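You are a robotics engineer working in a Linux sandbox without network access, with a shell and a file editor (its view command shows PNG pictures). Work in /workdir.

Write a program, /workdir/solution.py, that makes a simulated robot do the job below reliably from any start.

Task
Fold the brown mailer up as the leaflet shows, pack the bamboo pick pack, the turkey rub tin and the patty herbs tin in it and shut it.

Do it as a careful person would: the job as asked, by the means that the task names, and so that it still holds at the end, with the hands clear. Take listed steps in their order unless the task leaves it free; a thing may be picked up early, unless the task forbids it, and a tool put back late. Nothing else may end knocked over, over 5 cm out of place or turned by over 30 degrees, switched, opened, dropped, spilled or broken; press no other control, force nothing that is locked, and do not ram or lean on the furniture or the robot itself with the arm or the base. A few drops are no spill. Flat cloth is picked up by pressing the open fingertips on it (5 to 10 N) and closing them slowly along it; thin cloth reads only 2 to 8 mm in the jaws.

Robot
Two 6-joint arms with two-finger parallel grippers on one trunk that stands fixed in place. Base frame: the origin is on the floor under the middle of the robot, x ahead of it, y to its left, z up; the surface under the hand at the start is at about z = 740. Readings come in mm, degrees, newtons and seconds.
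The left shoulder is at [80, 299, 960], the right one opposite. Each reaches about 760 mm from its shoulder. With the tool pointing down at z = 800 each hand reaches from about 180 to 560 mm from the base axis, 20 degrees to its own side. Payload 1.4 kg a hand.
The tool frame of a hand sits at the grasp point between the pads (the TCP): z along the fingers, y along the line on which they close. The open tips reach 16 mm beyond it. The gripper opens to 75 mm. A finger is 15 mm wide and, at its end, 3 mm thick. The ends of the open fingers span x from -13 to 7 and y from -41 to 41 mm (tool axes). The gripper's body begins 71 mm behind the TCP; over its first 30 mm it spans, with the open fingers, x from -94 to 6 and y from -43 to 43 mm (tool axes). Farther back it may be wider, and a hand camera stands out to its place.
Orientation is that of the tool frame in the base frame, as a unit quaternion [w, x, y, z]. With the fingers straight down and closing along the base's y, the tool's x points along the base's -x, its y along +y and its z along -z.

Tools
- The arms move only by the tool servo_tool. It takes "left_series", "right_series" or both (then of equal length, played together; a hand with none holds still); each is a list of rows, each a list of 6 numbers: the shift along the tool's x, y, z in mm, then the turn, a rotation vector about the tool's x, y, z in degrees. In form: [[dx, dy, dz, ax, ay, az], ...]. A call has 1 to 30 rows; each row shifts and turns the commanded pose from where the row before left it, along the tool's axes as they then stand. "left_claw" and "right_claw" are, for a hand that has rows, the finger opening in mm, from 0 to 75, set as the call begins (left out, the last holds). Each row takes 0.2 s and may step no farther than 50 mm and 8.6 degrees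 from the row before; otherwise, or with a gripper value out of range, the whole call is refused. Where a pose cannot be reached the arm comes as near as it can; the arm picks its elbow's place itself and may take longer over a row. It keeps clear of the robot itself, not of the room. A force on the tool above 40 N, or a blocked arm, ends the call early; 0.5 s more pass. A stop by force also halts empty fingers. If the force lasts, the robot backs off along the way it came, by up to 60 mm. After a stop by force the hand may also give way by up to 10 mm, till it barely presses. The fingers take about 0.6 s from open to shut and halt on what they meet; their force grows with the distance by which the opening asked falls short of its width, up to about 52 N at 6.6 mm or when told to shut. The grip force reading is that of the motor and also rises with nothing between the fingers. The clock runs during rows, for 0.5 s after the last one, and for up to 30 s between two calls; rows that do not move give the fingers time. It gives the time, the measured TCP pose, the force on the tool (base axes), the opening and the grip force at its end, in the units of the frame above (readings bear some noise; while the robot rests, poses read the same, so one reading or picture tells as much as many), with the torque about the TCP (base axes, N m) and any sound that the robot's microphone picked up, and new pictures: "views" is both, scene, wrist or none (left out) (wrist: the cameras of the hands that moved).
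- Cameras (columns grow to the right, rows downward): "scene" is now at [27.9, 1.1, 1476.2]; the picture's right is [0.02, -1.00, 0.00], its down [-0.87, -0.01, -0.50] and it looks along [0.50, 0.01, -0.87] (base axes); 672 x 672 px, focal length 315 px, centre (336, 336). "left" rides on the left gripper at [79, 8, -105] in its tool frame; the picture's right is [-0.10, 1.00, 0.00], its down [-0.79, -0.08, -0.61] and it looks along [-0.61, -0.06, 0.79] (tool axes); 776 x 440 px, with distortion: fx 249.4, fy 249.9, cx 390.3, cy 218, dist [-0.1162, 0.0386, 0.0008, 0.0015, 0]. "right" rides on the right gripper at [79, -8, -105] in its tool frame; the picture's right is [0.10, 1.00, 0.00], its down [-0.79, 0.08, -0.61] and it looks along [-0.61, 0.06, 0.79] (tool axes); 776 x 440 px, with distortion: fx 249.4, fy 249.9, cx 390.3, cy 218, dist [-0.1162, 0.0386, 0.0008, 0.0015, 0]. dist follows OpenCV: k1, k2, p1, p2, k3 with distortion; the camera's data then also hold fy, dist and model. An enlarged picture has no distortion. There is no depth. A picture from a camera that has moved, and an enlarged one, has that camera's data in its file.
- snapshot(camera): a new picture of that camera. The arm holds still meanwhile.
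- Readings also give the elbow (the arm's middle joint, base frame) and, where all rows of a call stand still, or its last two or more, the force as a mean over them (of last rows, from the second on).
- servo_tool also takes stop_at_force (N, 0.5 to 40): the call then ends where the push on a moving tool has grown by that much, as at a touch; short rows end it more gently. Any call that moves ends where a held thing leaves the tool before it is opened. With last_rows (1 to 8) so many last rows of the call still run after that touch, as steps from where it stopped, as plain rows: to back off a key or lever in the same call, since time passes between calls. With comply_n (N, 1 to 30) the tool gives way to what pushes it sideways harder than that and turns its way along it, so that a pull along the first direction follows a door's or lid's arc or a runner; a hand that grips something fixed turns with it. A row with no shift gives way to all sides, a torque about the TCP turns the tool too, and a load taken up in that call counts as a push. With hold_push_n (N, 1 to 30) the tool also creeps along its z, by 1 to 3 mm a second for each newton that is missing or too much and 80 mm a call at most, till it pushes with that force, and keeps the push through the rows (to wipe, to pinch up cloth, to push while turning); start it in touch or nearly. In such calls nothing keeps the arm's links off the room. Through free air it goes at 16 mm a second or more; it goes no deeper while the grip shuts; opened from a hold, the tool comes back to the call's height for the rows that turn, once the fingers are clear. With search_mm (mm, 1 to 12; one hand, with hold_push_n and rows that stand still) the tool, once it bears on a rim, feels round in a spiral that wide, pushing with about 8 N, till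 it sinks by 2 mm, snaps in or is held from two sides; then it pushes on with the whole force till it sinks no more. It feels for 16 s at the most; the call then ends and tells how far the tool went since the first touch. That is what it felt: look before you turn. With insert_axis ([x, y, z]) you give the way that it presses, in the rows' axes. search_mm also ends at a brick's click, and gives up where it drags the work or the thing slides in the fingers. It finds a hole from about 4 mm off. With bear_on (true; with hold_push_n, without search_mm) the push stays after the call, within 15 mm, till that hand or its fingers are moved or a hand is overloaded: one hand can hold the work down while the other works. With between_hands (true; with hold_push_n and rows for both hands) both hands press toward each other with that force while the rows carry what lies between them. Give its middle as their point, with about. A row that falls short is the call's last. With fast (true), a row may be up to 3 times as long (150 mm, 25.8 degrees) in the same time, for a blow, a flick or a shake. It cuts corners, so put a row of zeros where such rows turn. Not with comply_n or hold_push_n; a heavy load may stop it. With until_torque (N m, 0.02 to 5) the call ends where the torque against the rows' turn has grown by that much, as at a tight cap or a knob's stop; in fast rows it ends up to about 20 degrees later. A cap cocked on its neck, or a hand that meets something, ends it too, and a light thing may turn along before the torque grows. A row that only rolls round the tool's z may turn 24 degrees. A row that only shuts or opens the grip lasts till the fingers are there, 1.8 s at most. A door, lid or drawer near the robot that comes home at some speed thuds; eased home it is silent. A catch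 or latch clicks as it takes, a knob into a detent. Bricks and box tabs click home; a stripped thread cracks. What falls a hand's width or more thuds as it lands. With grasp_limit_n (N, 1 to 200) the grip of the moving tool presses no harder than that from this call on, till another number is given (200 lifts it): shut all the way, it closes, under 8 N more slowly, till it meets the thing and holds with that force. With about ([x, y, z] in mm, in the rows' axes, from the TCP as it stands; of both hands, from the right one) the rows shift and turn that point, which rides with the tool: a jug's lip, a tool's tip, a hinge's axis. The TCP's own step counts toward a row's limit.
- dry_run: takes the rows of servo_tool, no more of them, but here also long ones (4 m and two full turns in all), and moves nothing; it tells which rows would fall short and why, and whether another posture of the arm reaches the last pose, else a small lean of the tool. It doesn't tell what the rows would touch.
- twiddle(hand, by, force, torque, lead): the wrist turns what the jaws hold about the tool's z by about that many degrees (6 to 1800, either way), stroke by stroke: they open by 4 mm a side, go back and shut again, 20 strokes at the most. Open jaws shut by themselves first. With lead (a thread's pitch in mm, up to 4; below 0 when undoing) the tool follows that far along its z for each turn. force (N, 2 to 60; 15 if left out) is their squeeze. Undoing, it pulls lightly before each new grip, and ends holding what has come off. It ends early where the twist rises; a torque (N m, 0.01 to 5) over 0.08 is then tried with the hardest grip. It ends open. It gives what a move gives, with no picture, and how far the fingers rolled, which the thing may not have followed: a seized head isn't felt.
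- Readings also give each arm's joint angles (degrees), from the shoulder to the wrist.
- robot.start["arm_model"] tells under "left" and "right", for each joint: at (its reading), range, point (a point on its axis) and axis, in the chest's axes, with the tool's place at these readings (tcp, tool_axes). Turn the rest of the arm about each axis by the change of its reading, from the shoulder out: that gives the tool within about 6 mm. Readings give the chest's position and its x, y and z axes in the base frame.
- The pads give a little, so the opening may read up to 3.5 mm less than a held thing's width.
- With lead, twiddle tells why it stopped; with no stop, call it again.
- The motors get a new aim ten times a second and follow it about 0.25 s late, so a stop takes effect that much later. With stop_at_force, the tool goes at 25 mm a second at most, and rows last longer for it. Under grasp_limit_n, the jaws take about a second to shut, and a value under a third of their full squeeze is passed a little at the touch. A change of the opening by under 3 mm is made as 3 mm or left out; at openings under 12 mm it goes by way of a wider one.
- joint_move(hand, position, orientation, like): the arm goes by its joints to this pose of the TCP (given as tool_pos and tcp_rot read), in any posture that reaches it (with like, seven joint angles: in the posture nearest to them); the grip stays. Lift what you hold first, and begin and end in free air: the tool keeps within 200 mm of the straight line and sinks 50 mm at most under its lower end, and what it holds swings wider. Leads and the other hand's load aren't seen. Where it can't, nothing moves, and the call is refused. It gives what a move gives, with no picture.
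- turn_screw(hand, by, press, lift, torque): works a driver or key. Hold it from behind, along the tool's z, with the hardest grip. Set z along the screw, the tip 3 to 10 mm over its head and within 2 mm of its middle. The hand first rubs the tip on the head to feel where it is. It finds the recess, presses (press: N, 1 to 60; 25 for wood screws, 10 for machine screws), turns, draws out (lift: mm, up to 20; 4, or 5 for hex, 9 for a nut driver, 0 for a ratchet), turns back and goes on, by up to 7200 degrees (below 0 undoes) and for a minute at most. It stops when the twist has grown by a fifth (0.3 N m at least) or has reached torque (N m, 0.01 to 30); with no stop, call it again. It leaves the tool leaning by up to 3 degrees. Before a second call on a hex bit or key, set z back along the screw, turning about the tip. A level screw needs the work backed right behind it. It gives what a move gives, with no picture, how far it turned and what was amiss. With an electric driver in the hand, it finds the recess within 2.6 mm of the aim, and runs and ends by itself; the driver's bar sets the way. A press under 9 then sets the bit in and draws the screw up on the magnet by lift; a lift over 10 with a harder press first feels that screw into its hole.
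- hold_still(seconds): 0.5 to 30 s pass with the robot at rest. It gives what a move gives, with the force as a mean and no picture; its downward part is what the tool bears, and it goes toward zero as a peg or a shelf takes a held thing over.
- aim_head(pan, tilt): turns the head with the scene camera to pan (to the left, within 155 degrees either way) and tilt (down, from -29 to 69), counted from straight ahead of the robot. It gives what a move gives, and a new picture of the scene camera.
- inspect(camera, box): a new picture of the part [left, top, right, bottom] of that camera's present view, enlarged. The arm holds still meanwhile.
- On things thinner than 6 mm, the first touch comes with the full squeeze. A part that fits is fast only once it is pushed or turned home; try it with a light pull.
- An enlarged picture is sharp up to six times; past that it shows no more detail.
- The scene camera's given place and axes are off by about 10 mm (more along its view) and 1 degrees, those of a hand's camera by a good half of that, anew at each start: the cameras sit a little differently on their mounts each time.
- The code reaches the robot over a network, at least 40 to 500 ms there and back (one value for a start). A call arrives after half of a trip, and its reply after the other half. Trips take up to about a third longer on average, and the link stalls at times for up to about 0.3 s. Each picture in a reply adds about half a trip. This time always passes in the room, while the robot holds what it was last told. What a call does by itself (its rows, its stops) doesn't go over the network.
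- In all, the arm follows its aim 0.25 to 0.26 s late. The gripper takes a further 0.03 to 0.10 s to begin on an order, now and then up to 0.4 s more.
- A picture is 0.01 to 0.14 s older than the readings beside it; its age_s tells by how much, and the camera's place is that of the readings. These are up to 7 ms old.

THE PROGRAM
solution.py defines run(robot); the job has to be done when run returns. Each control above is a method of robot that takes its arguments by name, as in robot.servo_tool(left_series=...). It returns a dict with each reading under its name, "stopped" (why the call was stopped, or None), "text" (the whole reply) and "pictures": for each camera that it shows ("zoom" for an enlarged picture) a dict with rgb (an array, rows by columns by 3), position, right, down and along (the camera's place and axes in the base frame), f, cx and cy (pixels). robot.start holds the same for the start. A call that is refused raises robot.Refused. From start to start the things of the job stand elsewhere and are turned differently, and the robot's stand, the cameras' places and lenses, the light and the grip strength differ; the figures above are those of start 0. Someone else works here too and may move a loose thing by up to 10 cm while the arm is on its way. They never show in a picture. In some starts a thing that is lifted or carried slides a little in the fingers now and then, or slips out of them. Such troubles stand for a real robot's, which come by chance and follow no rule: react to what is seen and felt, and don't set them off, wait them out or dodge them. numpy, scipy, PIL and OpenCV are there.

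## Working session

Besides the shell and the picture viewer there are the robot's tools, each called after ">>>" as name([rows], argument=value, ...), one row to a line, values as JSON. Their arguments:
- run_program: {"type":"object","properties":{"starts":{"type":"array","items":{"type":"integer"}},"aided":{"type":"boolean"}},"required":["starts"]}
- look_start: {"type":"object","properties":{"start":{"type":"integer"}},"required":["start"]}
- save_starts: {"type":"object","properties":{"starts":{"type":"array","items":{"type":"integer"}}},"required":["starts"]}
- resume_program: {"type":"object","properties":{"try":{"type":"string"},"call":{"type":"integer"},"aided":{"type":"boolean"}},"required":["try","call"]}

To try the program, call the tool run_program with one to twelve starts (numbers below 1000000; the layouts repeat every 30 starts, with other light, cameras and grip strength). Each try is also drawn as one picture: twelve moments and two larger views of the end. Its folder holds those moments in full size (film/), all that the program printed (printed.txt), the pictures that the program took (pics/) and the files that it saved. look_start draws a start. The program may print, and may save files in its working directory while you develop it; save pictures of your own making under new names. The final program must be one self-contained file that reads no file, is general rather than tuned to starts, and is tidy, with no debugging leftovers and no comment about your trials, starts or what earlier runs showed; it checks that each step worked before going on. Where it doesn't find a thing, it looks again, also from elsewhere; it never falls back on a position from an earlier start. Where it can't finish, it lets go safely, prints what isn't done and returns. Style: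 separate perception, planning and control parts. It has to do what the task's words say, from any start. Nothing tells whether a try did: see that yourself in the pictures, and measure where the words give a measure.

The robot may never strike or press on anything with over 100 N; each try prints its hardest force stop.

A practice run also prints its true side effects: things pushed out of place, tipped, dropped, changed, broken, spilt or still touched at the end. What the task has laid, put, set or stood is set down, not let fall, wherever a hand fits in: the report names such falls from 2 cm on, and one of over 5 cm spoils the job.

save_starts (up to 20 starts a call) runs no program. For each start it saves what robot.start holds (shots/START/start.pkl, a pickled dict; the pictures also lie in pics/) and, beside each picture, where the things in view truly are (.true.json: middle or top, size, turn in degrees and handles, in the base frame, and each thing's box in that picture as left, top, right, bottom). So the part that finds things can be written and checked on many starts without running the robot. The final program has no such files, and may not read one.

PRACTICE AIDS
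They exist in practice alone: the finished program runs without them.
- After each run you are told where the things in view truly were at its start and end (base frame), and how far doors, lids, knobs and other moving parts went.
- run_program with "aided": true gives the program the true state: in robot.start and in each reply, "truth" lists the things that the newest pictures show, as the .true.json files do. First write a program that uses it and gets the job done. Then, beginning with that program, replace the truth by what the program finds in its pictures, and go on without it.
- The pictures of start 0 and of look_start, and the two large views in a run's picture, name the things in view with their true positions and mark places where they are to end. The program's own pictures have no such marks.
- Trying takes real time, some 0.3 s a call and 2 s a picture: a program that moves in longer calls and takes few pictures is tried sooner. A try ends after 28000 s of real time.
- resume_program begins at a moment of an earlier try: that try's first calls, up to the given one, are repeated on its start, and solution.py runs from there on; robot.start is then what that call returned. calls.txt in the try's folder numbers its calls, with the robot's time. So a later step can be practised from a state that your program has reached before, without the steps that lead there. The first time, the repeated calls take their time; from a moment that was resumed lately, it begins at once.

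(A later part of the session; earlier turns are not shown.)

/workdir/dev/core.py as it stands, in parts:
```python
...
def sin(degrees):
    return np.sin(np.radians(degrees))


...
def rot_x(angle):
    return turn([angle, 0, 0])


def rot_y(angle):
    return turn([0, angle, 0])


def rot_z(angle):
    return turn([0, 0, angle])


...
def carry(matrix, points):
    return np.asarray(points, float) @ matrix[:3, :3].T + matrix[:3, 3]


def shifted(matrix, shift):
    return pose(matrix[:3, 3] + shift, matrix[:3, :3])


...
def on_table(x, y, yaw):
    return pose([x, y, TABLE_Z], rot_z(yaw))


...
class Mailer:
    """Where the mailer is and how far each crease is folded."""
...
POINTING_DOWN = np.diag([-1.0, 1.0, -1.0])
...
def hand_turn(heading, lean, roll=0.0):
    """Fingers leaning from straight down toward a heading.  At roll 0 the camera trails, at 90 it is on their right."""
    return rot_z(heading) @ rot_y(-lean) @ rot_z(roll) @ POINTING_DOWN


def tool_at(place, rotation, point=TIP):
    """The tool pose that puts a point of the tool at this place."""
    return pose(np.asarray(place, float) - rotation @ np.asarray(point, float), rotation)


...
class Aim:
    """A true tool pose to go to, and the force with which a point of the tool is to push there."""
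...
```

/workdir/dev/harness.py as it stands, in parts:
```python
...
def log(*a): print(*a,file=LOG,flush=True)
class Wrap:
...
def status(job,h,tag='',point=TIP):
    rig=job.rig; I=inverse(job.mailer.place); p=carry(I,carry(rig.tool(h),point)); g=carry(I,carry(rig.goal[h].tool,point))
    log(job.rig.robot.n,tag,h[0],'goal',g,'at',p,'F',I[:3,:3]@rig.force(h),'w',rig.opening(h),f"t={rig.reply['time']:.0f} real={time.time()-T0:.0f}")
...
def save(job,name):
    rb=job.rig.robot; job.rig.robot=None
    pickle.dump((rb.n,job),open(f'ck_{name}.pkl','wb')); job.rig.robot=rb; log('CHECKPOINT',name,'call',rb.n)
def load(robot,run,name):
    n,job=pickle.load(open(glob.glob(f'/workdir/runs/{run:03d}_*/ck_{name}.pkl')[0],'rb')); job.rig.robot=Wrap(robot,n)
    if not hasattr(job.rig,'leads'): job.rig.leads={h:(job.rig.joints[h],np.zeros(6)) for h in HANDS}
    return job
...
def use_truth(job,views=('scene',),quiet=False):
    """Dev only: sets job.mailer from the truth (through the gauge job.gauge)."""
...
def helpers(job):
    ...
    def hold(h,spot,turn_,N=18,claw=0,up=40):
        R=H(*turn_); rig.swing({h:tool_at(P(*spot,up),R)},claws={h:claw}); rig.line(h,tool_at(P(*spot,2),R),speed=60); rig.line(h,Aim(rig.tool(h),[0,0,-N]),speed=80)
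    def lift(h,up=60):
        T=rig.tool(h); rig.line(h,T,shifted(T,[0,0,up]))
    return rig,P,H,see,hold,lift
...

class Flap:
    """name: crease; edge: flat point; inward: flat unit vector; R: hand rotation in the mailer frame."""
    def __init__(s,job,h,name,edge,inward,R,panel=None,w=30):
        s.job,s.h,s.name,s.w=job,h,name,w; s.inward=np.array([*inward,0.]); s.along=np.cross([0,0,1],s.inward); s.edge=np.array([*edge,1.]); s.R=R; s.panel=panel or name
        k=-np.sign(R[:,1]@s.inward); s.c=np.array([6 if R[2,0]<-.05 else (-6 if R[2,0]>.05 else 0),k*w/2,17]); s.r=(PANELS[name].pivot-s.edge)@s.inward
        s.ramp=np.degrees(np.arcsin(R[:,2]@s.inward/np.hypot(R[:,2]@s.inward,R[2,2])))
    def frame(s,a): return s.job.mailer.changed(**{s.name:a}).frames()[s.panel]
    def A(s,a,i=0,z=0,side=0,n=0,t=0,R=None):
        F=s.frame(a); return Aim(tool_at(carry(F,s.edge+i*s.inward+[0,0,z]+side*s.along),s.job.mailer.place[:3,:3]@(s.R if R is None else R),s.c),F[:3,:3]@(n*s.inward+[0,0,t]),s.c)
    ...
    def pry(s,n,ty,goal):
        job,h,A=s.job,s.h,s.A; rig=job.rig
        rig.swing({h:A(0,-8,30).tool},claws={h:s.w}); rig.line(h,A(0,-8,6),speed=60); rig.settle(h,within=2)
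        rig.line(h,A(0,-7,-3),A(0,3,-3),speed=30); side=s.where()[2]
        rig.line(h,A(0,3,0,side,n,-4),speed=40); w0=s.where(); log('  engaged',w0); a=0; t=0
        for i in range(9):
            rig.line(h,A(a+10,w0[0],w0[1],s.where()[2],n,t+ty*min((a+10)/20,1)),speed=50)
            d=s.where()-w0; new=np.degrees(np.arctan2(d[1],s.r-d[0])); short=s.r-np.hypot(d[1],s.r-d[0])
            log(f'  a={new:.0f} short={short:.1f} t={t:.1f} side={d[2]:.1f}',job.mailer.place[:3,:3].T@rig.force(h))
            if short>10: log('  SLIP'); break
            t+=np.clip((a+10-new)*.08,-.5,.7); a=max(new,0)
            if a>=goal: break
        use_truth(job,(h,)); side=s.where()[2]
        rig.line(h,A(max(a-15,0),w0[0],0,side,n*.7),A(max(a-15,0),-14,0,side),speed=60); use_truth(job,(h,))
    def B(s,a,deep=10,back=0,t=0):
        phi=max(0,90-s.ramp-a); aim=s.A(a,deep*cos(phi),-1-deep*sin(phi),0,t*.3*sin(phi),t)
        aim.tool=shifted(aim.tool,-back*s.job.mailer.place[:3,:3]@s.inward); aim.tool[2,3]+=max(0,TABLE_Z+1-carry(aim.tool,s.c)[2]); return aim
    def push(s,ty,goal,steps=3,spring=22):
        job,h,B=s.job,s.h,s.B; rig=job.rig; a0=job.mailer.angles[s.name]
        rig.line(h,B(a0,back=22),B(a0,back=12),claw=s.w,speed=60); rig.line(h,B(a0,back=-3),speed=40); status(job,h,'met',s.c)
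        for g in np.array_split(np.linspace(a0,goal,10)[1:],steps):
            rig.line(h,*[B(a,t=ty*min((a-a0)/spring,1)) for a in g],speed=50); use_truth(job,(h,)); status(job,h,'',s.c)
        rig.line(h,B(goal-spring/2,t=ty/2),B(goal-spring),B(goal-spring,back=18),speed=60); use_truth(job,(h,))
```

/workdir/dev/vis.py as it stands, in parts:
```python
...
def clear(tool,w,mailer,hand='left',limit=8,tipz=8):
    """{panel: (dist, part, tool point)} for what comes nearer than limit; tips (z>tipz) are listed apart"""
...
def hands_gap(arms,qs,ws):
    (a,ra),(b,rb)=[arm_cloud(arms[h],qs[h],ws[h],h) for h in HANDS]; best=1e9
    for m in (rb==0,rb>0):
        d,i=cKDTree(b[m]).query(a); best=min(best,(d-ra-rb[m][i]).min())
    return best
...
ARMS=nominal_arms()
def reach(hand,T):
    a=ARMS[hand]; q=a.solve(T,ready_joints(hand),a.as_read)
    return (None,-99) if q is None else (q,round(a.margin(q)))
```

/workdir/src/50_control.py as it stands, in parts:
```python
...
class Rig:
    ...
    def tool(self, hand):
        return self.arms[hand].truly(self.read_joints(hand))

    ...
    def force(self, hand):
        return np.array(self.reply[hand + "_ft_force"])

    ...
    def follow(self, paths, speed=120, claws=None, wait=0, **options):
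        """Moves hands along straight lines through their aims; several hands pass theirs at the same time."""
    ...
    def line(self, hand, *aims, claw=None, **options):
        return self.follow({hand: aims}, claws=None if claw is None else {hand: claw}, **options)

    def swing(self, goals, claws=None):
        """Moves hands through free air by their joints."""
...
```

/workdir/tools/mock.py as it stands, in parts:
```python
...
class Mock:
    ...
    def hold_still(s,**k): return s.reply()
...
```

>>> resume_program(try="023_start14", call=135, aided=true)

```text
start 14: the program ran to its end; ended at 313 s after 43 calls; force stops 0; side effects: kit is still touched; picture: runs/024_start14/film.png
truly, at the start (base frame, mm): brown mailer middle [439.0, 76.0, 741.0], turned -91.0 degrees; bamboo pick pack middle [556.0, -266.0, 749.0], turned -41.0 degrees; brown mailer inside top [443.0, 76.0, 743.0], turned -91.0 degrees; turkey rub tin middle [604.0, 272.0, 750.0], turned 77.0 degrees; patty herbs tin middle [692.0, 356.0, 750.0], turned 65.0 degrees; brown mailer right front ear middle [350.0, -42.0, 741.0], turned to -0.0 degrees (shut 90.0, open 0.0); brown mailer left inner wall middle [444.0, 275.0, 741.0], turned to 0.0 degrees (shut 90.0, open 0.0); brown mailer left front ear middle [356.0, 198.0, 741.0], turned to -0.0 degrees (shut 90.0, open 0.0); brown mailer left wall top middle [443.0, 241.0, 741.0], turned to 0.0 degrees (shut 90.0, open 0.0); brown mailer right inner wall middle [434.0, -123.0, 741.0], turned to 0.0 degrees (shut 90.0, open 0.0); brown mailer right wall top middle [435.0, -89.0, 741.0], turned to 0.0 degrees (shut 90.0, open 0.0); brown mailer left outer wall middle [443.0, 206.0, 741.0], turned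 to -0.0 degrees (shut 90.0, open 0.0); brown mailer right outer wall middle [436.0, -54.0, 741.0], turned to -0.0 degrees (shut 90.0, open 0.0); brown mailer front wall middle [352.0, 78.0, 741.0], turned to -0.0 degrees (shut 90.0, open 0.0); brown mailer left back ear middle [529.0, 194.0, 741.0], turned to 0.0 degrees (shut 90.0, open 0.0); brown mailer right back ear middle [523.0, -46.0, 741.0], turned to 0.0 degrees (shut 90.0, open 0.0)
truly, at the end (base frame, mm): brown mailer middle [450.0, 12.0, 741.0], turned -91.0 degrees; bamboo pick pack middle [556.0, -266.0, 749.0], turned -41.0 degrees; brown mailer inside top [454.0, 12.0, 743.0], turned -91.0 degrees; turkey rub tin middle [604.0, 272.0, 750.0], turned 77.0 degrees; patty herbs tin middle [692.0, 356.0, 750.0], turned 65.0 degrees; brown mailer right outer wall middle [448.0, -118.0, 741.0], turned to 0.0 degrees (shut 90.0, open 0.0); brown mailer right back ear middle [524.0, -109.0, 765.0], turned to 0.0 degrees (shut 90.0, open 0.0); brown mailer front wall middle [362.0, 14.0, 742.0], turned to 1.0 degrees (shut 90.0, open 0.0); brown mailer right wall top middle [447.0, -153.0, 742.0], turned to 0.0 degrees (shut 90.0, open 0.0); brown mailer left front ear middle [366.0, 134.0, 742.0], turned to 0.0 degrees (shut 90.0, open 0.0); brown mailer back wall middle [527.0, 11.0, 766.0], turned to 50.5 degrees (shut 90.0, open 0.0); brown mailer right front ear middle [361.0, -106.0, 742.0], turned to 0.0 degrees (shut 90.0, open 0.0); brown mailer right inner wall middle [447.0, -187.0, 742.0], turned to -0.0 degrees (shut 90.0, open 0.0); brown mailer right lid wing middle [579.0, -100.0, 833.0], turned to 0.1 degrees (shut 90.0, open 0.0); brown mailer left outer wall middle [453.0, 142.0, 742.0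], turned to -0.0 degrees (shut 90.0, open 0.0); brown mailer left wall top middle [453.0, 177.0, 742.0], turned to 0.0 degrees (shut 90.0, open 0.0)
truly, parts that move: brown mailer right front ear turns from 90 (shut) to 0 (open) degrees: -0 at the start, -0 to -0 on the way, 0 at the end; brown mailer left inner wall turns from 90 (shut) to 0 (open) degrees: 0 at the start, 0 to 0 on the way, 0 at the end; brown mailer left front ear turns from 90 (shut) to 0 (open) degrees: -0 at the start, -0 to -0 on the way, 0 at the end; brown mailer left wall top turns from 90 (shut) to 0 (open) degrees: 0 at the start, 0 to 0 on the way, 0 at the end; brown mailer right inner wall turns from 90 (shut) to 0 (open) degrees: 0 at the start, 0 to 0 on the way, -0 at the end; brown mailer right wall top turns from 90 (shut) to 0 (open) degrees: 0 at the start, 0 to 0 on the way, 0 at the end; brown mailer left outer wall turns from 90 (shut) to 0 (open) degrees: -0 at the start, -0 to -0 on the way, -0 at the end; brown mailer right outer wall turns from 90 (shut) to 0 (open) degrees: -0 at the start, -0 to -0 on the way, 0 at the end
```

```bash
cd /workdir; d=runs/$(ls runs | tail -1); cat $d/log.txt | cut -c1-110
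```

```text
   T 140 [427.5   3.3] -86.6 z 741.0 tilt 0 back=51 wing-=20
  engaged [ 8.9 -3.8 10.8]
  a=42 short=22.8 t=0.0 side=-4.0 [ 0.1  1.6 -0.9]
  SLIP
   T 146 [436.4   6.2] -91.7 z 741.0 tilt 0 back=50
   T 148 [436.4   6.2] -91.7 z 741.0 tilt 0 back=50
CHECKPOINT pried call 148
   T 151 [436.4   6.2] -91.7 z 741.0 tilt 0 front=1 back=50
151  l goal [-40.  -95.1  39.2] at [-37.5 -77.   51.1] F [ 0.2 -0.2 -0.2] w 30.5 t=223 real=105
   T 153 [436.4   6.2] -91.7 z 741.0 tilt 0 front=1 back=50
153  l goal [-40.  -57.9  54.5] at [-42.  -42.1  62.3] F [ 0.5 -1.4 -0.7] w 30.5 t=226 real=108
released
   T 155 [436.4   6.2] -91.7 z 741.0 tilt 0 front=1 back=50
   T 157 [436.4   6.2] -91.7 z 741.0 tilt 0 back=50 front=1
157  l goal [-40.  -57.9  54.5] at [-39.9 -42.6  62.7] F [-1.4 -1.5  0.7] w 30.5 t=232 real=117
released
   T 159 [436.4   6.2] -91.7 z 741.0 tilt 0 front=1 back=50
   T 161 [436.4   6.2] -91.7 z 741.0 tilt 0 back=50 front=1
161  l goal [-40.  -57.9  54.5] at [-42.1 -42.3  63.2] F [-0.3 -1.5 -0.3] w 30.5 t=238 real=126
released
   T 164 [436.4   6.2] -91.7 z 741.0 tilt 0 front=1 back=50
   T 166 [436.4   6.2] -91.7 z 741.0 tilt 0 front=1 back=50
   T 168 [436.4   6.2] -91.7 z 741.0 tilt 0 back=50 front=1
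168  l goal [-40.  -31.2  48.1] at [-45.3 -22.5  49.1] F [-1.7 -3.4  0.3] w 30.5 t=298 real=188
   T 170 [436.4   6.2] -91.7 z 741.0 tilt 0 back=50 front=1
170  l goal [-40.  -11.3  29.3] at [-47.1 -12.   21.9] F [-0.6 -1.1  0.8] w 30.5 t=299 real=190
released
   T 172 [436.4   6.2] -91.7 z 741.0 tilt 0 front=1 back=50
   T 174 [436.4   6.2] -91.7 z 741.0 tilt 0 back=50 front=1
174  l goal [-40.  -11.3  29.3] at [-48.  -12.1  21. ] F [0.6 0.2 0.7] w 30.5 t=307 real=202
   T 176 [436.4   6.2] -91.7 z 741.0 tilt 0 back=50 front=1
176  l goal [-40.   -3.5   4.8] at [-49.9 -14.5   2.3] F [-2.2 -4.7  7.9] w 30.5 t=309 real=205
released
   T 178 [436.4   6.4] -91.7 z 741.0 tilt 0 front=1 back=50
CHECKPOINT front call 178
```

```bash
cd /workdir; sed -i "s/            if short>10: log('  SLIP'); break/            if short>10 and not MOCK: use_truth(job); raise Trouble('SLIP')/" dev/harness.py
cat > solution.py <<'EOF'
import sys; sys.path.insert(0,'/workdir/dev')
from harness import *
@quiet
def run(robot):
    job=load(robot,23,'wing'); rig,P,H,see,hold,lift=helpers(job)
    lift('right'); hold('right',(65,160),(140,42,0),22)
    f=Flap(job,'left','wing-',(-141.8,184),(1,0),rot_y(-18)@rot_x(27)@rot_z(90)@POINTING_DOWN)
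    def go(a0,a1,t=2.5): rig.line('left',*[f.B(a,t=t) for a in np.linspace(a0,a1,int(abs(a1-a0)//12)+2)[1:]],speed=60); use_truth(job,('left',)); status(job,'left','',f.c)
    def off(a0,a1): rig.line('left',*[f.B(a,t=t) for a,t in zip(np.linspace(a0,a1,7)[1:],(2,2,1,1,.5,0))],f.B(a1,back=15),speed=60); log('released'); use_truth(job,('left',))
    a=26; rig.line('left',shifted(f.B(a,back=22).tool,[0,0,25]),f.B(a,back=22),f.B(a,back=-3),speed=50,claw=30)
    go(a,90); off(90,30)
    go(30,90); off(90,30)
    go(30,90); rig.robot.hold_still(seconds=30); off(90,30); rig.robot.hold_still(seconds=20); use_truth(job,('left',))
    go(30,130); off(130,50)
    go(50,150); go(150,178,6); off(178,65)
    save(job,'w')
EOF
python3 tools/mock.py
```

```text
mock ok 39 s
```

>>> resume_program(try="023_start14", call=117, aided=true)

```text
start 14: the program ran to its end; ended at 271 s after 30 calls; force stops 0; side effects: kit lid is still touched; kit left dust is still touched; picture: runs/025_start14/film.png
truly, at the start (base frame, mm): brown mailer middle [439.0, 76.0, 741.0], turned -91.0 degrees; bamboo pick pack middle [556.0, -266.0, 749.0], turned -41.0 degrees; brown mailer inside top [443.0, 76.0, 743.0], turned -91.0 degrees; turkey rub tin middle [604.0, 272.0, 750.0], turned 77.0 degrees; patty herbs tin middle [692.0, 356.0, 750.0], turned 65.0 degrees; brown mailer right front ear middle [350.0, -42.0, 741.0], turned to -0.0 degrees (shut 90.0, open 0.0); brown mailer left inner wall middle [444.0, 275.0, 741.0], turned to 0.0 degrees (shut 90.0, open 0.0); brown mailer left front ear middle [356.0, 198.0, 741.0], turned to -0.0 degrees (shut 90.0, open 0.0); brown mailer left wall top middle [443.0, 241.0, 741.0], turned to 0.0 degrees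 (shut 90.0, open 0.0); brown mailer right inner wall middle [434.0, -123.0, 741.0], turned to 0.0 degrees (shut 90.0, open 0.0); brown mailer right wall top middle [435.0, -89.0, 741.0], turned to 0.0 degrees (shut 90.0, open 0.0); brown mailer left outer wall middle [443.0, 206.0, 741.0], turned to -0.0 degrees (shut 90.0, open 0.0); brown mailer right outer wall middle [436.0, -54.0, 741.0], turned to -0.0 degrees (shut 90.0, open 0.0); brown mailer front wall middle [352.0, 78.0, 741.0], turned to -0.0 degrees (shut 90.0, open 0.0); brown mailer left back ear middle [529.0, 194.0, 741.0], turned to 0.0 degrees (shut 90.0, open 0.0); brown mailer right back ear middle [523.0, -46.0, 741.0], turned to 0.0 degrees (shut 90.0, open 0.0)
truly, at the end (base frame, mm): brown mailer middle [441.0, 9.0, 742.0], turned -86.0 degrees; bamboo pick pack middle [556.0, -266.0, 749.0], turned -41.0 degrees; brown mailer inside top [445.0, 9.0, 743.0], turned -86.0 degrees; turkey rub tin middle [604.0, 272.0, 750.0], turned 77.0 degrees; patty herbs tin middle [692.0, 356.0, 750.0], turned 65.0 degrees; brown mailer left lid wing middle [609.0, 112.0, 764.0], turned to 79.4 degrees (shut 90.0, open 0.0); brown mailer right lid wing middle [623.0, -89.0, 742.0], turned to 0.2 degrees (shut 90.0, open 0.0); brown mailer lid middle [615.0, 21.0, 741.0], turned to 0.0 degrees (shut 90.0, open 0.0); brown mailer right back ear middle [536.0, -105.0, 742.0], turned to 0.1 degrees (shut 90.0, open 0.0); brown mailer back wall middle [529.0, 15.0, 741.0], turned to -0.0 degrees (shut 90.0, open 0.0); brown mailer left back ear middle [519.0, 135.0, 742.0], turned to 0.1 degrees (shut 90.0, open 0.0); brown mailer tuck flap middle [698.0, 27.0, 742.0], turned to 0.0 degrees (shut 90.0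, open 0.0); brown mailer right outer wall middle [450.0, -121.0, 741.0], turned to 0.0 degrees (shut 90.0, open 0.0); brown mailer right wall top middle [453.0, -156.0, 742.0], turned to 0.0 degrees (shut 90.0, open 0.0); brown mailer left outer wall middle [432.0, 139.0, 742.0], turned to -0.0 degrees (shut 90.0, open 0.0); brown mailer left wall top middle [429.0, 173.0, 742.0], turned to 0.0 degrees (shut 90.0, open 0.0)
truly, parts that move: brown mailer right front ear turns from 90 (shut) to 0 (open) degrees: -0 at the start, -0 to -0 on the way, 0 at the end; brown mailer left inner wall turns from 90 (shut) to 0 (open) degrees: 0 at the start, 0 to 0 on the way, 0 at the end; brown mailer left front ear turns from 90 (shut) to 0 (open) degrees: -0 at the start, -0 to -0 on the way, 0 at the end; brown mailer left wall top turns from 90 (shut) to 0 (open) degrees: 0 at the start, 0 to 0 on the way, 0 at the end; brown mailer right inner wall turns from 90 (shut) to 0 (open) degrees: 0 at the start, 0 to 0 on the way, -0 at the end; brown mailer right wall top turns from 90 (shut) to 0 (open) degrees: 0 at the start, 0 to 0 on the way, 0 at the end; brown mailer left outer wall turns from 90 (shut) to 0 (open) degrees: -0 at the start, -0 to -0 on the way, -0 at the end; brown mailer right outer wall turns from 90 (shut) to 0 (open) degrees: -0 at the start, -0 to -0 on the way, 0 at the end
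```

```bash
cd /workdir; d=runs/$(ls runs | tail -1); cat $d/log.txt | cut -c1-110
```

```text
   T 124 [427.1   3.3] -86.5 z 742.0 tilt 0 wing-=88
124  l goal [-88.5 183.3  46.3] at [-87.4 182.7  48.2] F [-2.1 -1.9  0.6] w 30.0 t=191 real=60
released
   T 126 [427.1   3.3] -86.5 z 742.0 tilt 0 wing-=35
   T 128 [427.1   3.3] -86.5 z 742.0 tilt 0 wing-=92
128  l goal [-88.5 184.   46.3] at [-84.9 183.5  49.1] F [-0.8 -0.1  0.1] w 30.0 t=196 real=68
released
   T 130 [427.1   3.3] -86.5 z 742.0 tilt 0 wing-=35
   T 132 [427.1   3.3] -86.5 z 742.0 tilt 0 wing-=93
132  l goal [-88.5 184.   46.3] at [-83.9 183.1  50.1] F [-2.6 -3.   0.1] w 30.0 t=202 real=76
released
   T 135 [427.1   3.3] -86.5 z 742.0 tilt 0 wing-=40
   T 137 [427.1   3.3] -86.5 z 742.0 tilt 0 wing-=40
   T 139 [427.1   3.3] -86.5 z 742.0 tilt 0 wing-=132
139  l goal [-59.4 184.   36.8] at [-55.4 182.8  36.8] F [-2.9 -3.1  0.6] w 30.0 t=259 real=144
released
   T 141 [427.1   3.3] -86.5 z 742.0 tilt 0 wing-=61
   T 143 [427.1   3.3] -86.5 z 742.0 tilt 0 wing-=155
143  l goal [-49.  184.   25.2] at [-44.2 182.7  23.4] F [-1.  -3.3  1.7] w 30.0 t=266 real=154
   T 145 [427.1   3.3] -86.5 z 742.0 tilt 0 wing-=172
145  l goal [-42.3 184.    4.6] at [-43.1 178.8   8. ] F [-2.6 -5.   9. ] w 30.0 t=267 real=156
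released
   T 147 [427.1   3.3] -86.5 z 742.0 tilt 0 wing-=79
CHECKPOINT w call 147
```

```bash
cd /workdir
python3 - <<'EOF'
s=open('dev/harness.py').read()
s=s.replace("rig.line(h,Aim(rig.tool(h),[0,0,-N]),speed=80)","rig.line(h,Aim(rig.tool(h),[0,0,-N]),speed=80); job.holder=h")
s=s.replace("R=H(*turn_); rig.swing({h:tool_at(P(*spot,up),R)},claws={h:claw}); rig.line(h,tool_at(P(*spot,2),R),speed=60)","R=H(*turn_); rig.swing({h:tool_at(P(*spot,up),R)},claws={h:claw}); rig.line(h,tool_at(P(*spot,3+6*sin(turn_[1])-2),R),speed=60)")
s=s.replace("T=rig.tool(h); rig.line(h,T,shifted(T,[0,0,up]))","T=rig.tool(h); rig.line(h,T,shifted(T,[0,0,up])); job.holder=None")
s+='''
def work(job,h,*aims,claw=None,**k):
    rig=job.rig; aims=[a if isinstance(a,Aim) else Aim(a) for a in aims]; paths={h:aims}; o=getattr(job,'holder',None)
    if o and o!=h: g=rig.goal[o]; paths[o]=[Aim(g.tool,[*(-.8*a.force[:2]),g.force[2]],g.point) for a in aims]
    return rig.follow(paths,claws=None if claw is None else {h:claw},**k)
'''
a=s.index('class Flap'); b=s.index('def work(')
s=s[:a]+s[a:b].replace('rig.line(h,','work(job,h,')+s[b:]
s=s.replace("t+ty*min((a+10)/20,1))","t+ty*min((a+10)/30,1))")
s=s.replace('''    def push(s,ty,goal,steps=3,spring=22):''','''    def push(s,ty,goal,steps=3,press=0):''')
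a=s.index("        for g in np.array_split(np.linspace(a0,goal,10)"); b=s.index('def work(')
s=s[:a]+'''        for g in np.array_split(np.linspace(a0,goal,int((goal-a0)/12)+2)[1:],steps):
            work(job,h,*[B(a,t=ty*min((a-a0)/40,1)) for a in g],speed=60); use_truth(job,(h,)); status(job,h,'',s.c)
        if press: work(job,h,B(goal,t=press),speed=60); use_truth(job,(h,)); status(job,h,'',s.c)
        end=goal*.45-5; work(job,h,*[B(a,t=ty*(a-end)/(goal-end)) for a in np.linspace(goal,end,7)[1:]],B(end,back=6),shifted(B(end,back=10).tool,[0,0,30]),speed=80); use_truth(job,(h,))

'''+s[b:]
open('dev/harness.py','w').write(s)
EOF
cat > /tmp/d3.py <<'EOF'
import sys,itertools; sys.path.insert(0,'/workdir/dev')
from vis import *
M=on_table(425,0,-87); MR=M[:3,:3]
for x,y,hd,ln in ((55,45,150,38),(65,50,165,40),(65,55,135,38)):
  T=tool_at(carry(M,[x,y,3]),MR@hand_turn(hd,ln,0)); q,m=reach('right',T)
  for sl in (20,30):
    R=MR@rot_y(-sl)@hand_turn(90,16,-90)
    L=[reach('left',tool_at(carry(M,p),R,(0,15,17))) for p in ([25,-119,0],[-45,-119,0],[-45,-56,60],[-45,-25,50],[-45,-5,8])]
    print(x,y,hd,ln,sl,m,[l[1] for l in L],[round(hands_gap(ARMS,{'left':l[0],'right':q},{'left':30,'right':75})) for l in L if l[0] is not None and q is not None],[k for a in (120,150,175) for k in clear(T,75,Mailer(M,{'front':a}),'right') if 'front' in k])
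EOF
python3 /tmp/d3.py
```

```text
55 45 150 38 20 66 [56, 40, 53, 58, 60] [77, 102, 56, 27, 4] ['front', 'front', 'front', 'front@tip']
55 45 150 38 30 66 [46, 31, 44, 50, 52] [84, 113, 69, 44, 21] ['front', 'front', 'front', 'front@tip']
65 50 165 40 20 55 [56, 40, 53, 58, 60] [97, 115, 67, 45, 23] ['front', 'front_ear+', 'front', 'front', 'front@tip']
65 50 165 40 30 55 [46, 31, 44, 50, 52] [102, 121, 83, 64, 44] ['front', 'front_ear+', 'front', 'front', 'front@tip']
65 55 135 38 20 66 [56, 40, 53, 58, 60] [78, 102, 71, 40, 19] ['front', 'front_ear+', 'front', 'front']
65 55 135 38 30 66 [46, 31, 44, 50, 52] [85, 117, 82, 55, 34] ['front', 'front_ear+', 'front', 'front']
```

```bash
cd /workdir; ls; wc -l src/*.py dev/*.py tools/*.py
```

```text
dev
pics
runs
shots
solution.py
src
start0
tools
   17 src/00_head.py
  102 src/10_geometry.py
   93 src/20_mailer.py
  100 src/22_arm.py
   83 src/30_camera.py
  158 src/32_blank.py
   34 src/40_plan.py
  172 src/50_control.py
   42 src/60_job.py
   54 dev/card0.py
  799 dev/core.py
   23 dev/exp_back.py
  140 dev/harness.py
   30 dev/kin.py
   45 dev/lib0.py
   80 dev/vis.py
    3 tools/build.py
   33 tools/mock.py
   15 tools/mont.py
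 2023 total
```

```bash
cd /workdir; cat src/00_head.py src/10_geometry.py src/20_mailer.py src/22_arm.py
```

```text
"""Folds a roll-end mailer from its flat blank, packs three things into it and shuts it.

Lengths are in mm, angles in degrees, forces in N.  Poses are 4 x 4 matrices.
"""
import cv2
import numpy as np
from scipy.ndimage import map_coordinates
from scipy.spatial.transform import Rotation

TABLE_Z = 740.0
HANDS = ("left", "right")


class Trouble(Exception):
    """A step did not work and can't be repaired where it was noticed."""


# ======================================================================================
# Geometry
# ======================================================================================

def unit(v):
    v = np.asarray(v, float)
    return v / np.linalg.norm(v)


def cos(degrees):
    return np.cos(np.radians(degrees))


def sin(degrees):
    return np.sin(np.radians(degrees))


def wrap(degrees):
    return (degrees + 180.0) % 360.0 - 180.0


def turn(vector):
    """Rotation matrix of a rotation vector in degrees."""
    return cv2.Rodrigues(np.radians(np.asarray(vector, float)))[0]


def turn_vector(matrix):
    return np.degrees(Rotation.from_matrix(matrix[:3, :3]).as_rotvec())


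def rot_x(angle):
    return turn([angle, 0, 0])


def rot_y(angle):
    return turn([0, angle, 0])


def rot_z(angle):
    return turn([0, 0, angle])


def pose(position=(0, 0, 0), rotation=np.eye(3)):
    matrix = np.eye(4)
    matrix[:3, :3] = rotation
    matrix[:3, 3] = position
    return matrix


def twist(six):
    return pose(six[:3], turn(six[3:]))


def about(point, rotation):
    """The pose that turns things about a point."""
    return pose(point - rotation @ point, rotation)


def inverse(matrix):
    return pose(-matrix[:3, :3].T @ matrix[:3, 3], matrix[:3, :3].T)


def carry(matrix, points):
    return np.asarray(points, float) @ matrix[:3, :3].T + matrix[:3, 3]


def shifted(matrix, shift):
    return pose(matrix[:3, 3] + shift, matrix[:3, :3])


def difference(a, b):
    """Shift and turn (base axes) that lead from pose b to pose a."""
    return np.r_[a[:3, 3] - b[:3, 3], turn_vector(a[:3, :3] @ b[:3, :3].T)]


def blend(a, b, share):
    step = difference(b, a) * share
    return pose(a[:3, 3] + step[:3], turn(step[3:]) @ a[:3, :3])


def yaw_of(matrix):
    return np.degrees(np.arctan2(matrix[1, 0], matrix[0, 0]))


def on_table(x, y, yaw):
    return pose([x, y, TABLE_Z], rot_z(yaw))


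def minimise(misses, values, rounds, outliers=None, nudge=1e-3):
    """Gauss-Newton on a vector of misses; the first `outliers` of them count less once they pass 1."""
    values = np.array(values, float)
    for _ in range(rounds):
        miss = misses(values)
        slopes = np.stack([(misses(values + nudge * axis) - miss) / nudge for axis in np.eye(len(values))], 1)
        weight = np.ones(len(miss))
        if outliers:
            weight[:outliers] = 1 / (1 + miss[:outliers] ** 2)
        weighted = slopes.T * weight
        values -= np.linalg.solve(weighted @ slopes + 1e-9 * np.eye(len(values)), weighted @ miss)
    return values


# ======================================================================================
# Models: the mailer
#
# Mailer frame: origin under the middle of its floor, x to its right, y to its lid, z up.
# Panels are named by kind, with "+" or "-" for the side of x on which they lie.
# ======================================================================================

CARD = 3.0
HALF_DEPTH = 56.4
HALF_LENGTH = 98.2
WALL = 63.0
EAR_X = 95.0
WING_X = 87.0
LID = 109.5


class Panel:
    """A flat piece of the blank.  Its outline runs anticlockwise; cut edges are the free ones."""

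    def __init__(self, parent, pivot, axis, outline, joined):
        self.parent = parent
        self.pivot = np.array([*pivot, CARD / 2])
        self.axis = np.array([*axis, 0.0])
        self.outline = np.array(outline, float)
        self.joined = set(joined)

    def mirrored(self, flip_x):
        """The same panel on the other side of the y axis (flip_x) or of the x axis."""
        flip = np.array([-1, 1] if flip_x else [1, -1])
        count = len(self.outline)
        return Panel(self.parent, self.pivot[:2] * flip, -self.axis[:2] * flip, (self.outline * flip)[::-1],
                     [(count - 2 - edge) % count for edge in self.joined])


def _both_halves(half):
    return half + [(-x, y) for x, y in half[::-1]]


def _build_panels():
    notch = [(4, -109.2), (8.5, -112.5), (11, -119.4)]
    corner = [(83, 264), (81.3, 272.6), (76.4, 280), (69, 284.8), (60.5, 286.5)]
    panels = {
        "floor": Panel(None, (0, 0), (1, 0), _both_halves([(98.2, -56.4), (98.2, 56.4)]), range(4)),
        "front": Panel("floor", (0, -56.4), (-1, 0), _both_halves(notch + [(96, -119.4), (96, -56.4)]), [3, 4, 5]),
        "back": Panel("floor", (0, 56.4), (1, 0), _both_halves([(96, 56.4), (96, 119.5)]), range(4)),
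        "lid": Panel("back", (0, 119.5), (1, 0), _both_halves([(88.3, 119.5), (88.3, 229)]), range(4)),
        "tuck": Panel("lid", (0, 229), (1, 0), _both_halves([(83, 229)] + corner), [11]),
    }
    back_ear = Panel("back", (95, 0), (0, -1),
                     [(95, 59.3), (144.5, 59.3), (148.3, 63), (148.3, 101), (123, 115.3), (95, 117.4)], [5])
    front_ear = back_ear.mirrored(flip_x=False)
    front_ear.parent = "front"
    right_side = {
        "back_ear": back_ear,
        "front_ear": front_ear,
        "outer": Panel("floor", (98.2, 0), (0, -1), [(98.2, -58), (162.2, -58), (162.2, 58), (98.2, 58)], [1, 3]),
        "rim": Panel("outer+", (161.2, 0), (0, -1), [(161.2, -53.6), (168, -53.6), (168, 53.6), (161.2, 53.6)], [1, 3]),
        "inner": Panel("rim+", (168, 0), (0, -1), [(168, -53.6), (230.2, -51.3), (230.2, 51.3), (168, 53.6)], [3]),
        "wing": Panel("lid", (87, 0), (0, -1),
                      [(87, 122), (97, 123.3), (110, 129.8), (122, 140.5), (133, 154.2), (141.8, 168), (141.8, 203.8),
                       (87, 223.3)], [7]),
    }
    for name, panel in right_side.items():
        panels[name + "+"] = panel
        panels[name + "-"] = panel.mirrored(flip_x=True)
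        panels[name + "-"].parent = panel.parent.replace("+", "-")
    return panels


PANELS = _build_panels()
SIDES = {1: "+", -1: "-"}


class Mailer:
    """Where the mailer is and how far each crease is folded."""

    def __init__(self, place, angles=None):
        self.place = place
        self.angles = {name: 0.0 for name in PANELS if name != "floor"}
        self.angles.update(angles or {})

    def changed(self, place=None, **angles):
        return Mailer(self.place if place is None else place, {**self.angles, **angles})

    def frames(self):
        """For each panel, the pose that takes its points from the flat blank to the base frame."""
        frames = {"floor": self.place}
        for name, panel in PANELS.items():
            if panel.parent:
                frames[name] = frames[panel.parent] @ about(panel.pivot, turn(panel.axis * self.angles[name]))
        return frames


# ======================================================================================
# Models: the arms
# ======================================================================================

JOINTS = [0, 1, 3, 4, 5, 6]
TIP = np.array([0.0, 0.0, 16.0])
POINTING_DOWN = np.diag([-1.0, 1.0, -1.0])
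JOINT_STIFFNESS = np.array([80.0, 80.0, 80.0, 40.0, 15.0, 15.0])
FRICTION_LEAD = np.array([0.12, 0.26, 0.17, 0.11, 0.15, 0.14])


def read_pose(reply, hand):
    w, x, y, z = reply[hand + "_tcp_rot"]
    return pose(reply[hand + "_tool_pos"], Rotation.from_quat([x, y, z, w]).as_matrix())


def read_joints(reply, hand):
    return np.array(reply[hand + "_joint angles"], float)[JOINTS]


class ArmModel:
    """Kinematics of one arm: as its motors read it, and as it truly stands.

    The true pose adds joint offsets, sag under the arm's weight and a shift of its foot.
    These, with the seat of the hand camera, are the `errors` that the calibration finds.
    """

    SPREAD = np.r_[[2, 2.5, 2.5, 5, 3, 3], [0.15, 0.25, 1.0, 1.0], [3, 3, 3, 0.5, 0.5, 0.5], [5, 5, 5, 0.6, 0.6, 0.6]]

    def __init__(self, description, chest, camera_seat):
        self.zero = np.array(description["at"], float)[JOINTS]
        self.limits = np.array(description["range"], float)[JOINTS]
        self.points = np.array(description["point"], float)[JOINTS] + chest
        self.axes = np.array([unit(description["axis"][joint]) for joint in JOINTS])
        self.tool = pose(np.array(description["tcp"]) + chest,
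                         Rotation.from_matrix(np.array(description["tool_axes"]).T).as_matrix())
        self.camera_seat = camera_seat
        self.errors = np.zeros(len(self.SPREAD))

    def chain(self, joints):
        """Tool pose, and a point and the axis of each joint, at these readings."""
        rotation, shift = np.eye(3), np.zeros(3)
        points, axes = np.empty((6, 3)), np.empty((6, 3))
        for i in range(6):
            points[i], axes[i] = rotation @ self.points[i] + shift, rotation @ self.axes[i]
            rotation = rotation @ turn(self.axes[i] * (joints[i] - self.zero[i]))
            shift = points[i] - rotation @ self.points[i]
        return pose(shift, rotation) @ self.tool, points, axes

    def as_read(self, joints):
        return self.chain(joints)[0]

    def jacobian(self, joints, point=(0, 0, 0)):
        tool, points, axes = self.chain(joints)
        return np.vstack([np.cross(axes, carry(tool, point) - points).T, axes.T])

    def weight_torques(self, joints):
        """Torques (N m) of the arm's own weight on joints 2 to 5."""
        tool, points, axes = self.chain(joints)
        centres = np.array([(points[1] + points[2]) / 2, (points[2] + points[3]) / 2, points[4], points[5],
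                            carry(tool, [-35, 0, -95])])
        weights = np.array([1.3, 1.0, 0.45, 0.4, 0.7]) * 9.81e-3
        arms = [weights[i - 1:] @ (centres[i - 1:] - points[i]) for i in range(1, 5)]
        return np.array([axis[1] * arm[0] - axis[0] * arm[1] for axis, arm in zip(axes[1:5], arms)])

    def truly(self, joints, errors=None, torques=None):
        errors = self.errors if errors is None else errors
        bent = joints + errors[:6]
        bent[1:5] += errors[6:10] * (self.weight_torques(joints) if torques is None else torques)
        foot = pose(errors[10:13]) @ about(self.points[0], turn(errors[13:16]))
        return foot @ self.as_read(bent)

    def seat(self, errors=None):
        """Pose of the hand camera in the tool frame."""
        return self.camera_seat @ twist((self.errors if errors is None else errors)[16:22])

    def solve(self, goal, joints, forward=None):
        """Joint readings near `joints` that bring the tool to the goal, or None."""
        forward = forward or self.truly
        joints = np.array(joints, float)
        scale = np.array([1, 1, 1, 200, 200, 200.0])
        for _ in range(40):
            miss = difference(goal, forward(joints))
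            miss = np.r_[miss[:3], np.radians(miss[3:])] * scale
            if np.linalg.norm(miss) < 0.05:
                return joints
            jacobian = self.jacobian(joints) * scale[:, None]
            step = np.degrees(np.linalg.solve(jacobian.T @ jacobian + 25 * np.eye(6), jacobian.T @ miss))
            joints += step * min(1.0, 20 / np.abs(step).max())
        return None

    def margin(self, joints):
        """How far the joint nearest to its limit is from it."""
        return min((joints - self.limits[:, 0]).min(), (self.limits[:, 1] - joints).min())

    def yield_to(self, joints, force, point):
        """How far the soft joints' aim must lead them for a point of the tool to push with this force."""
        return np.degrees(self.jacobian(joints, point)[:3].T @ np.asarray(force, float) / 1000 / JOINT_STIFFNESS)
```

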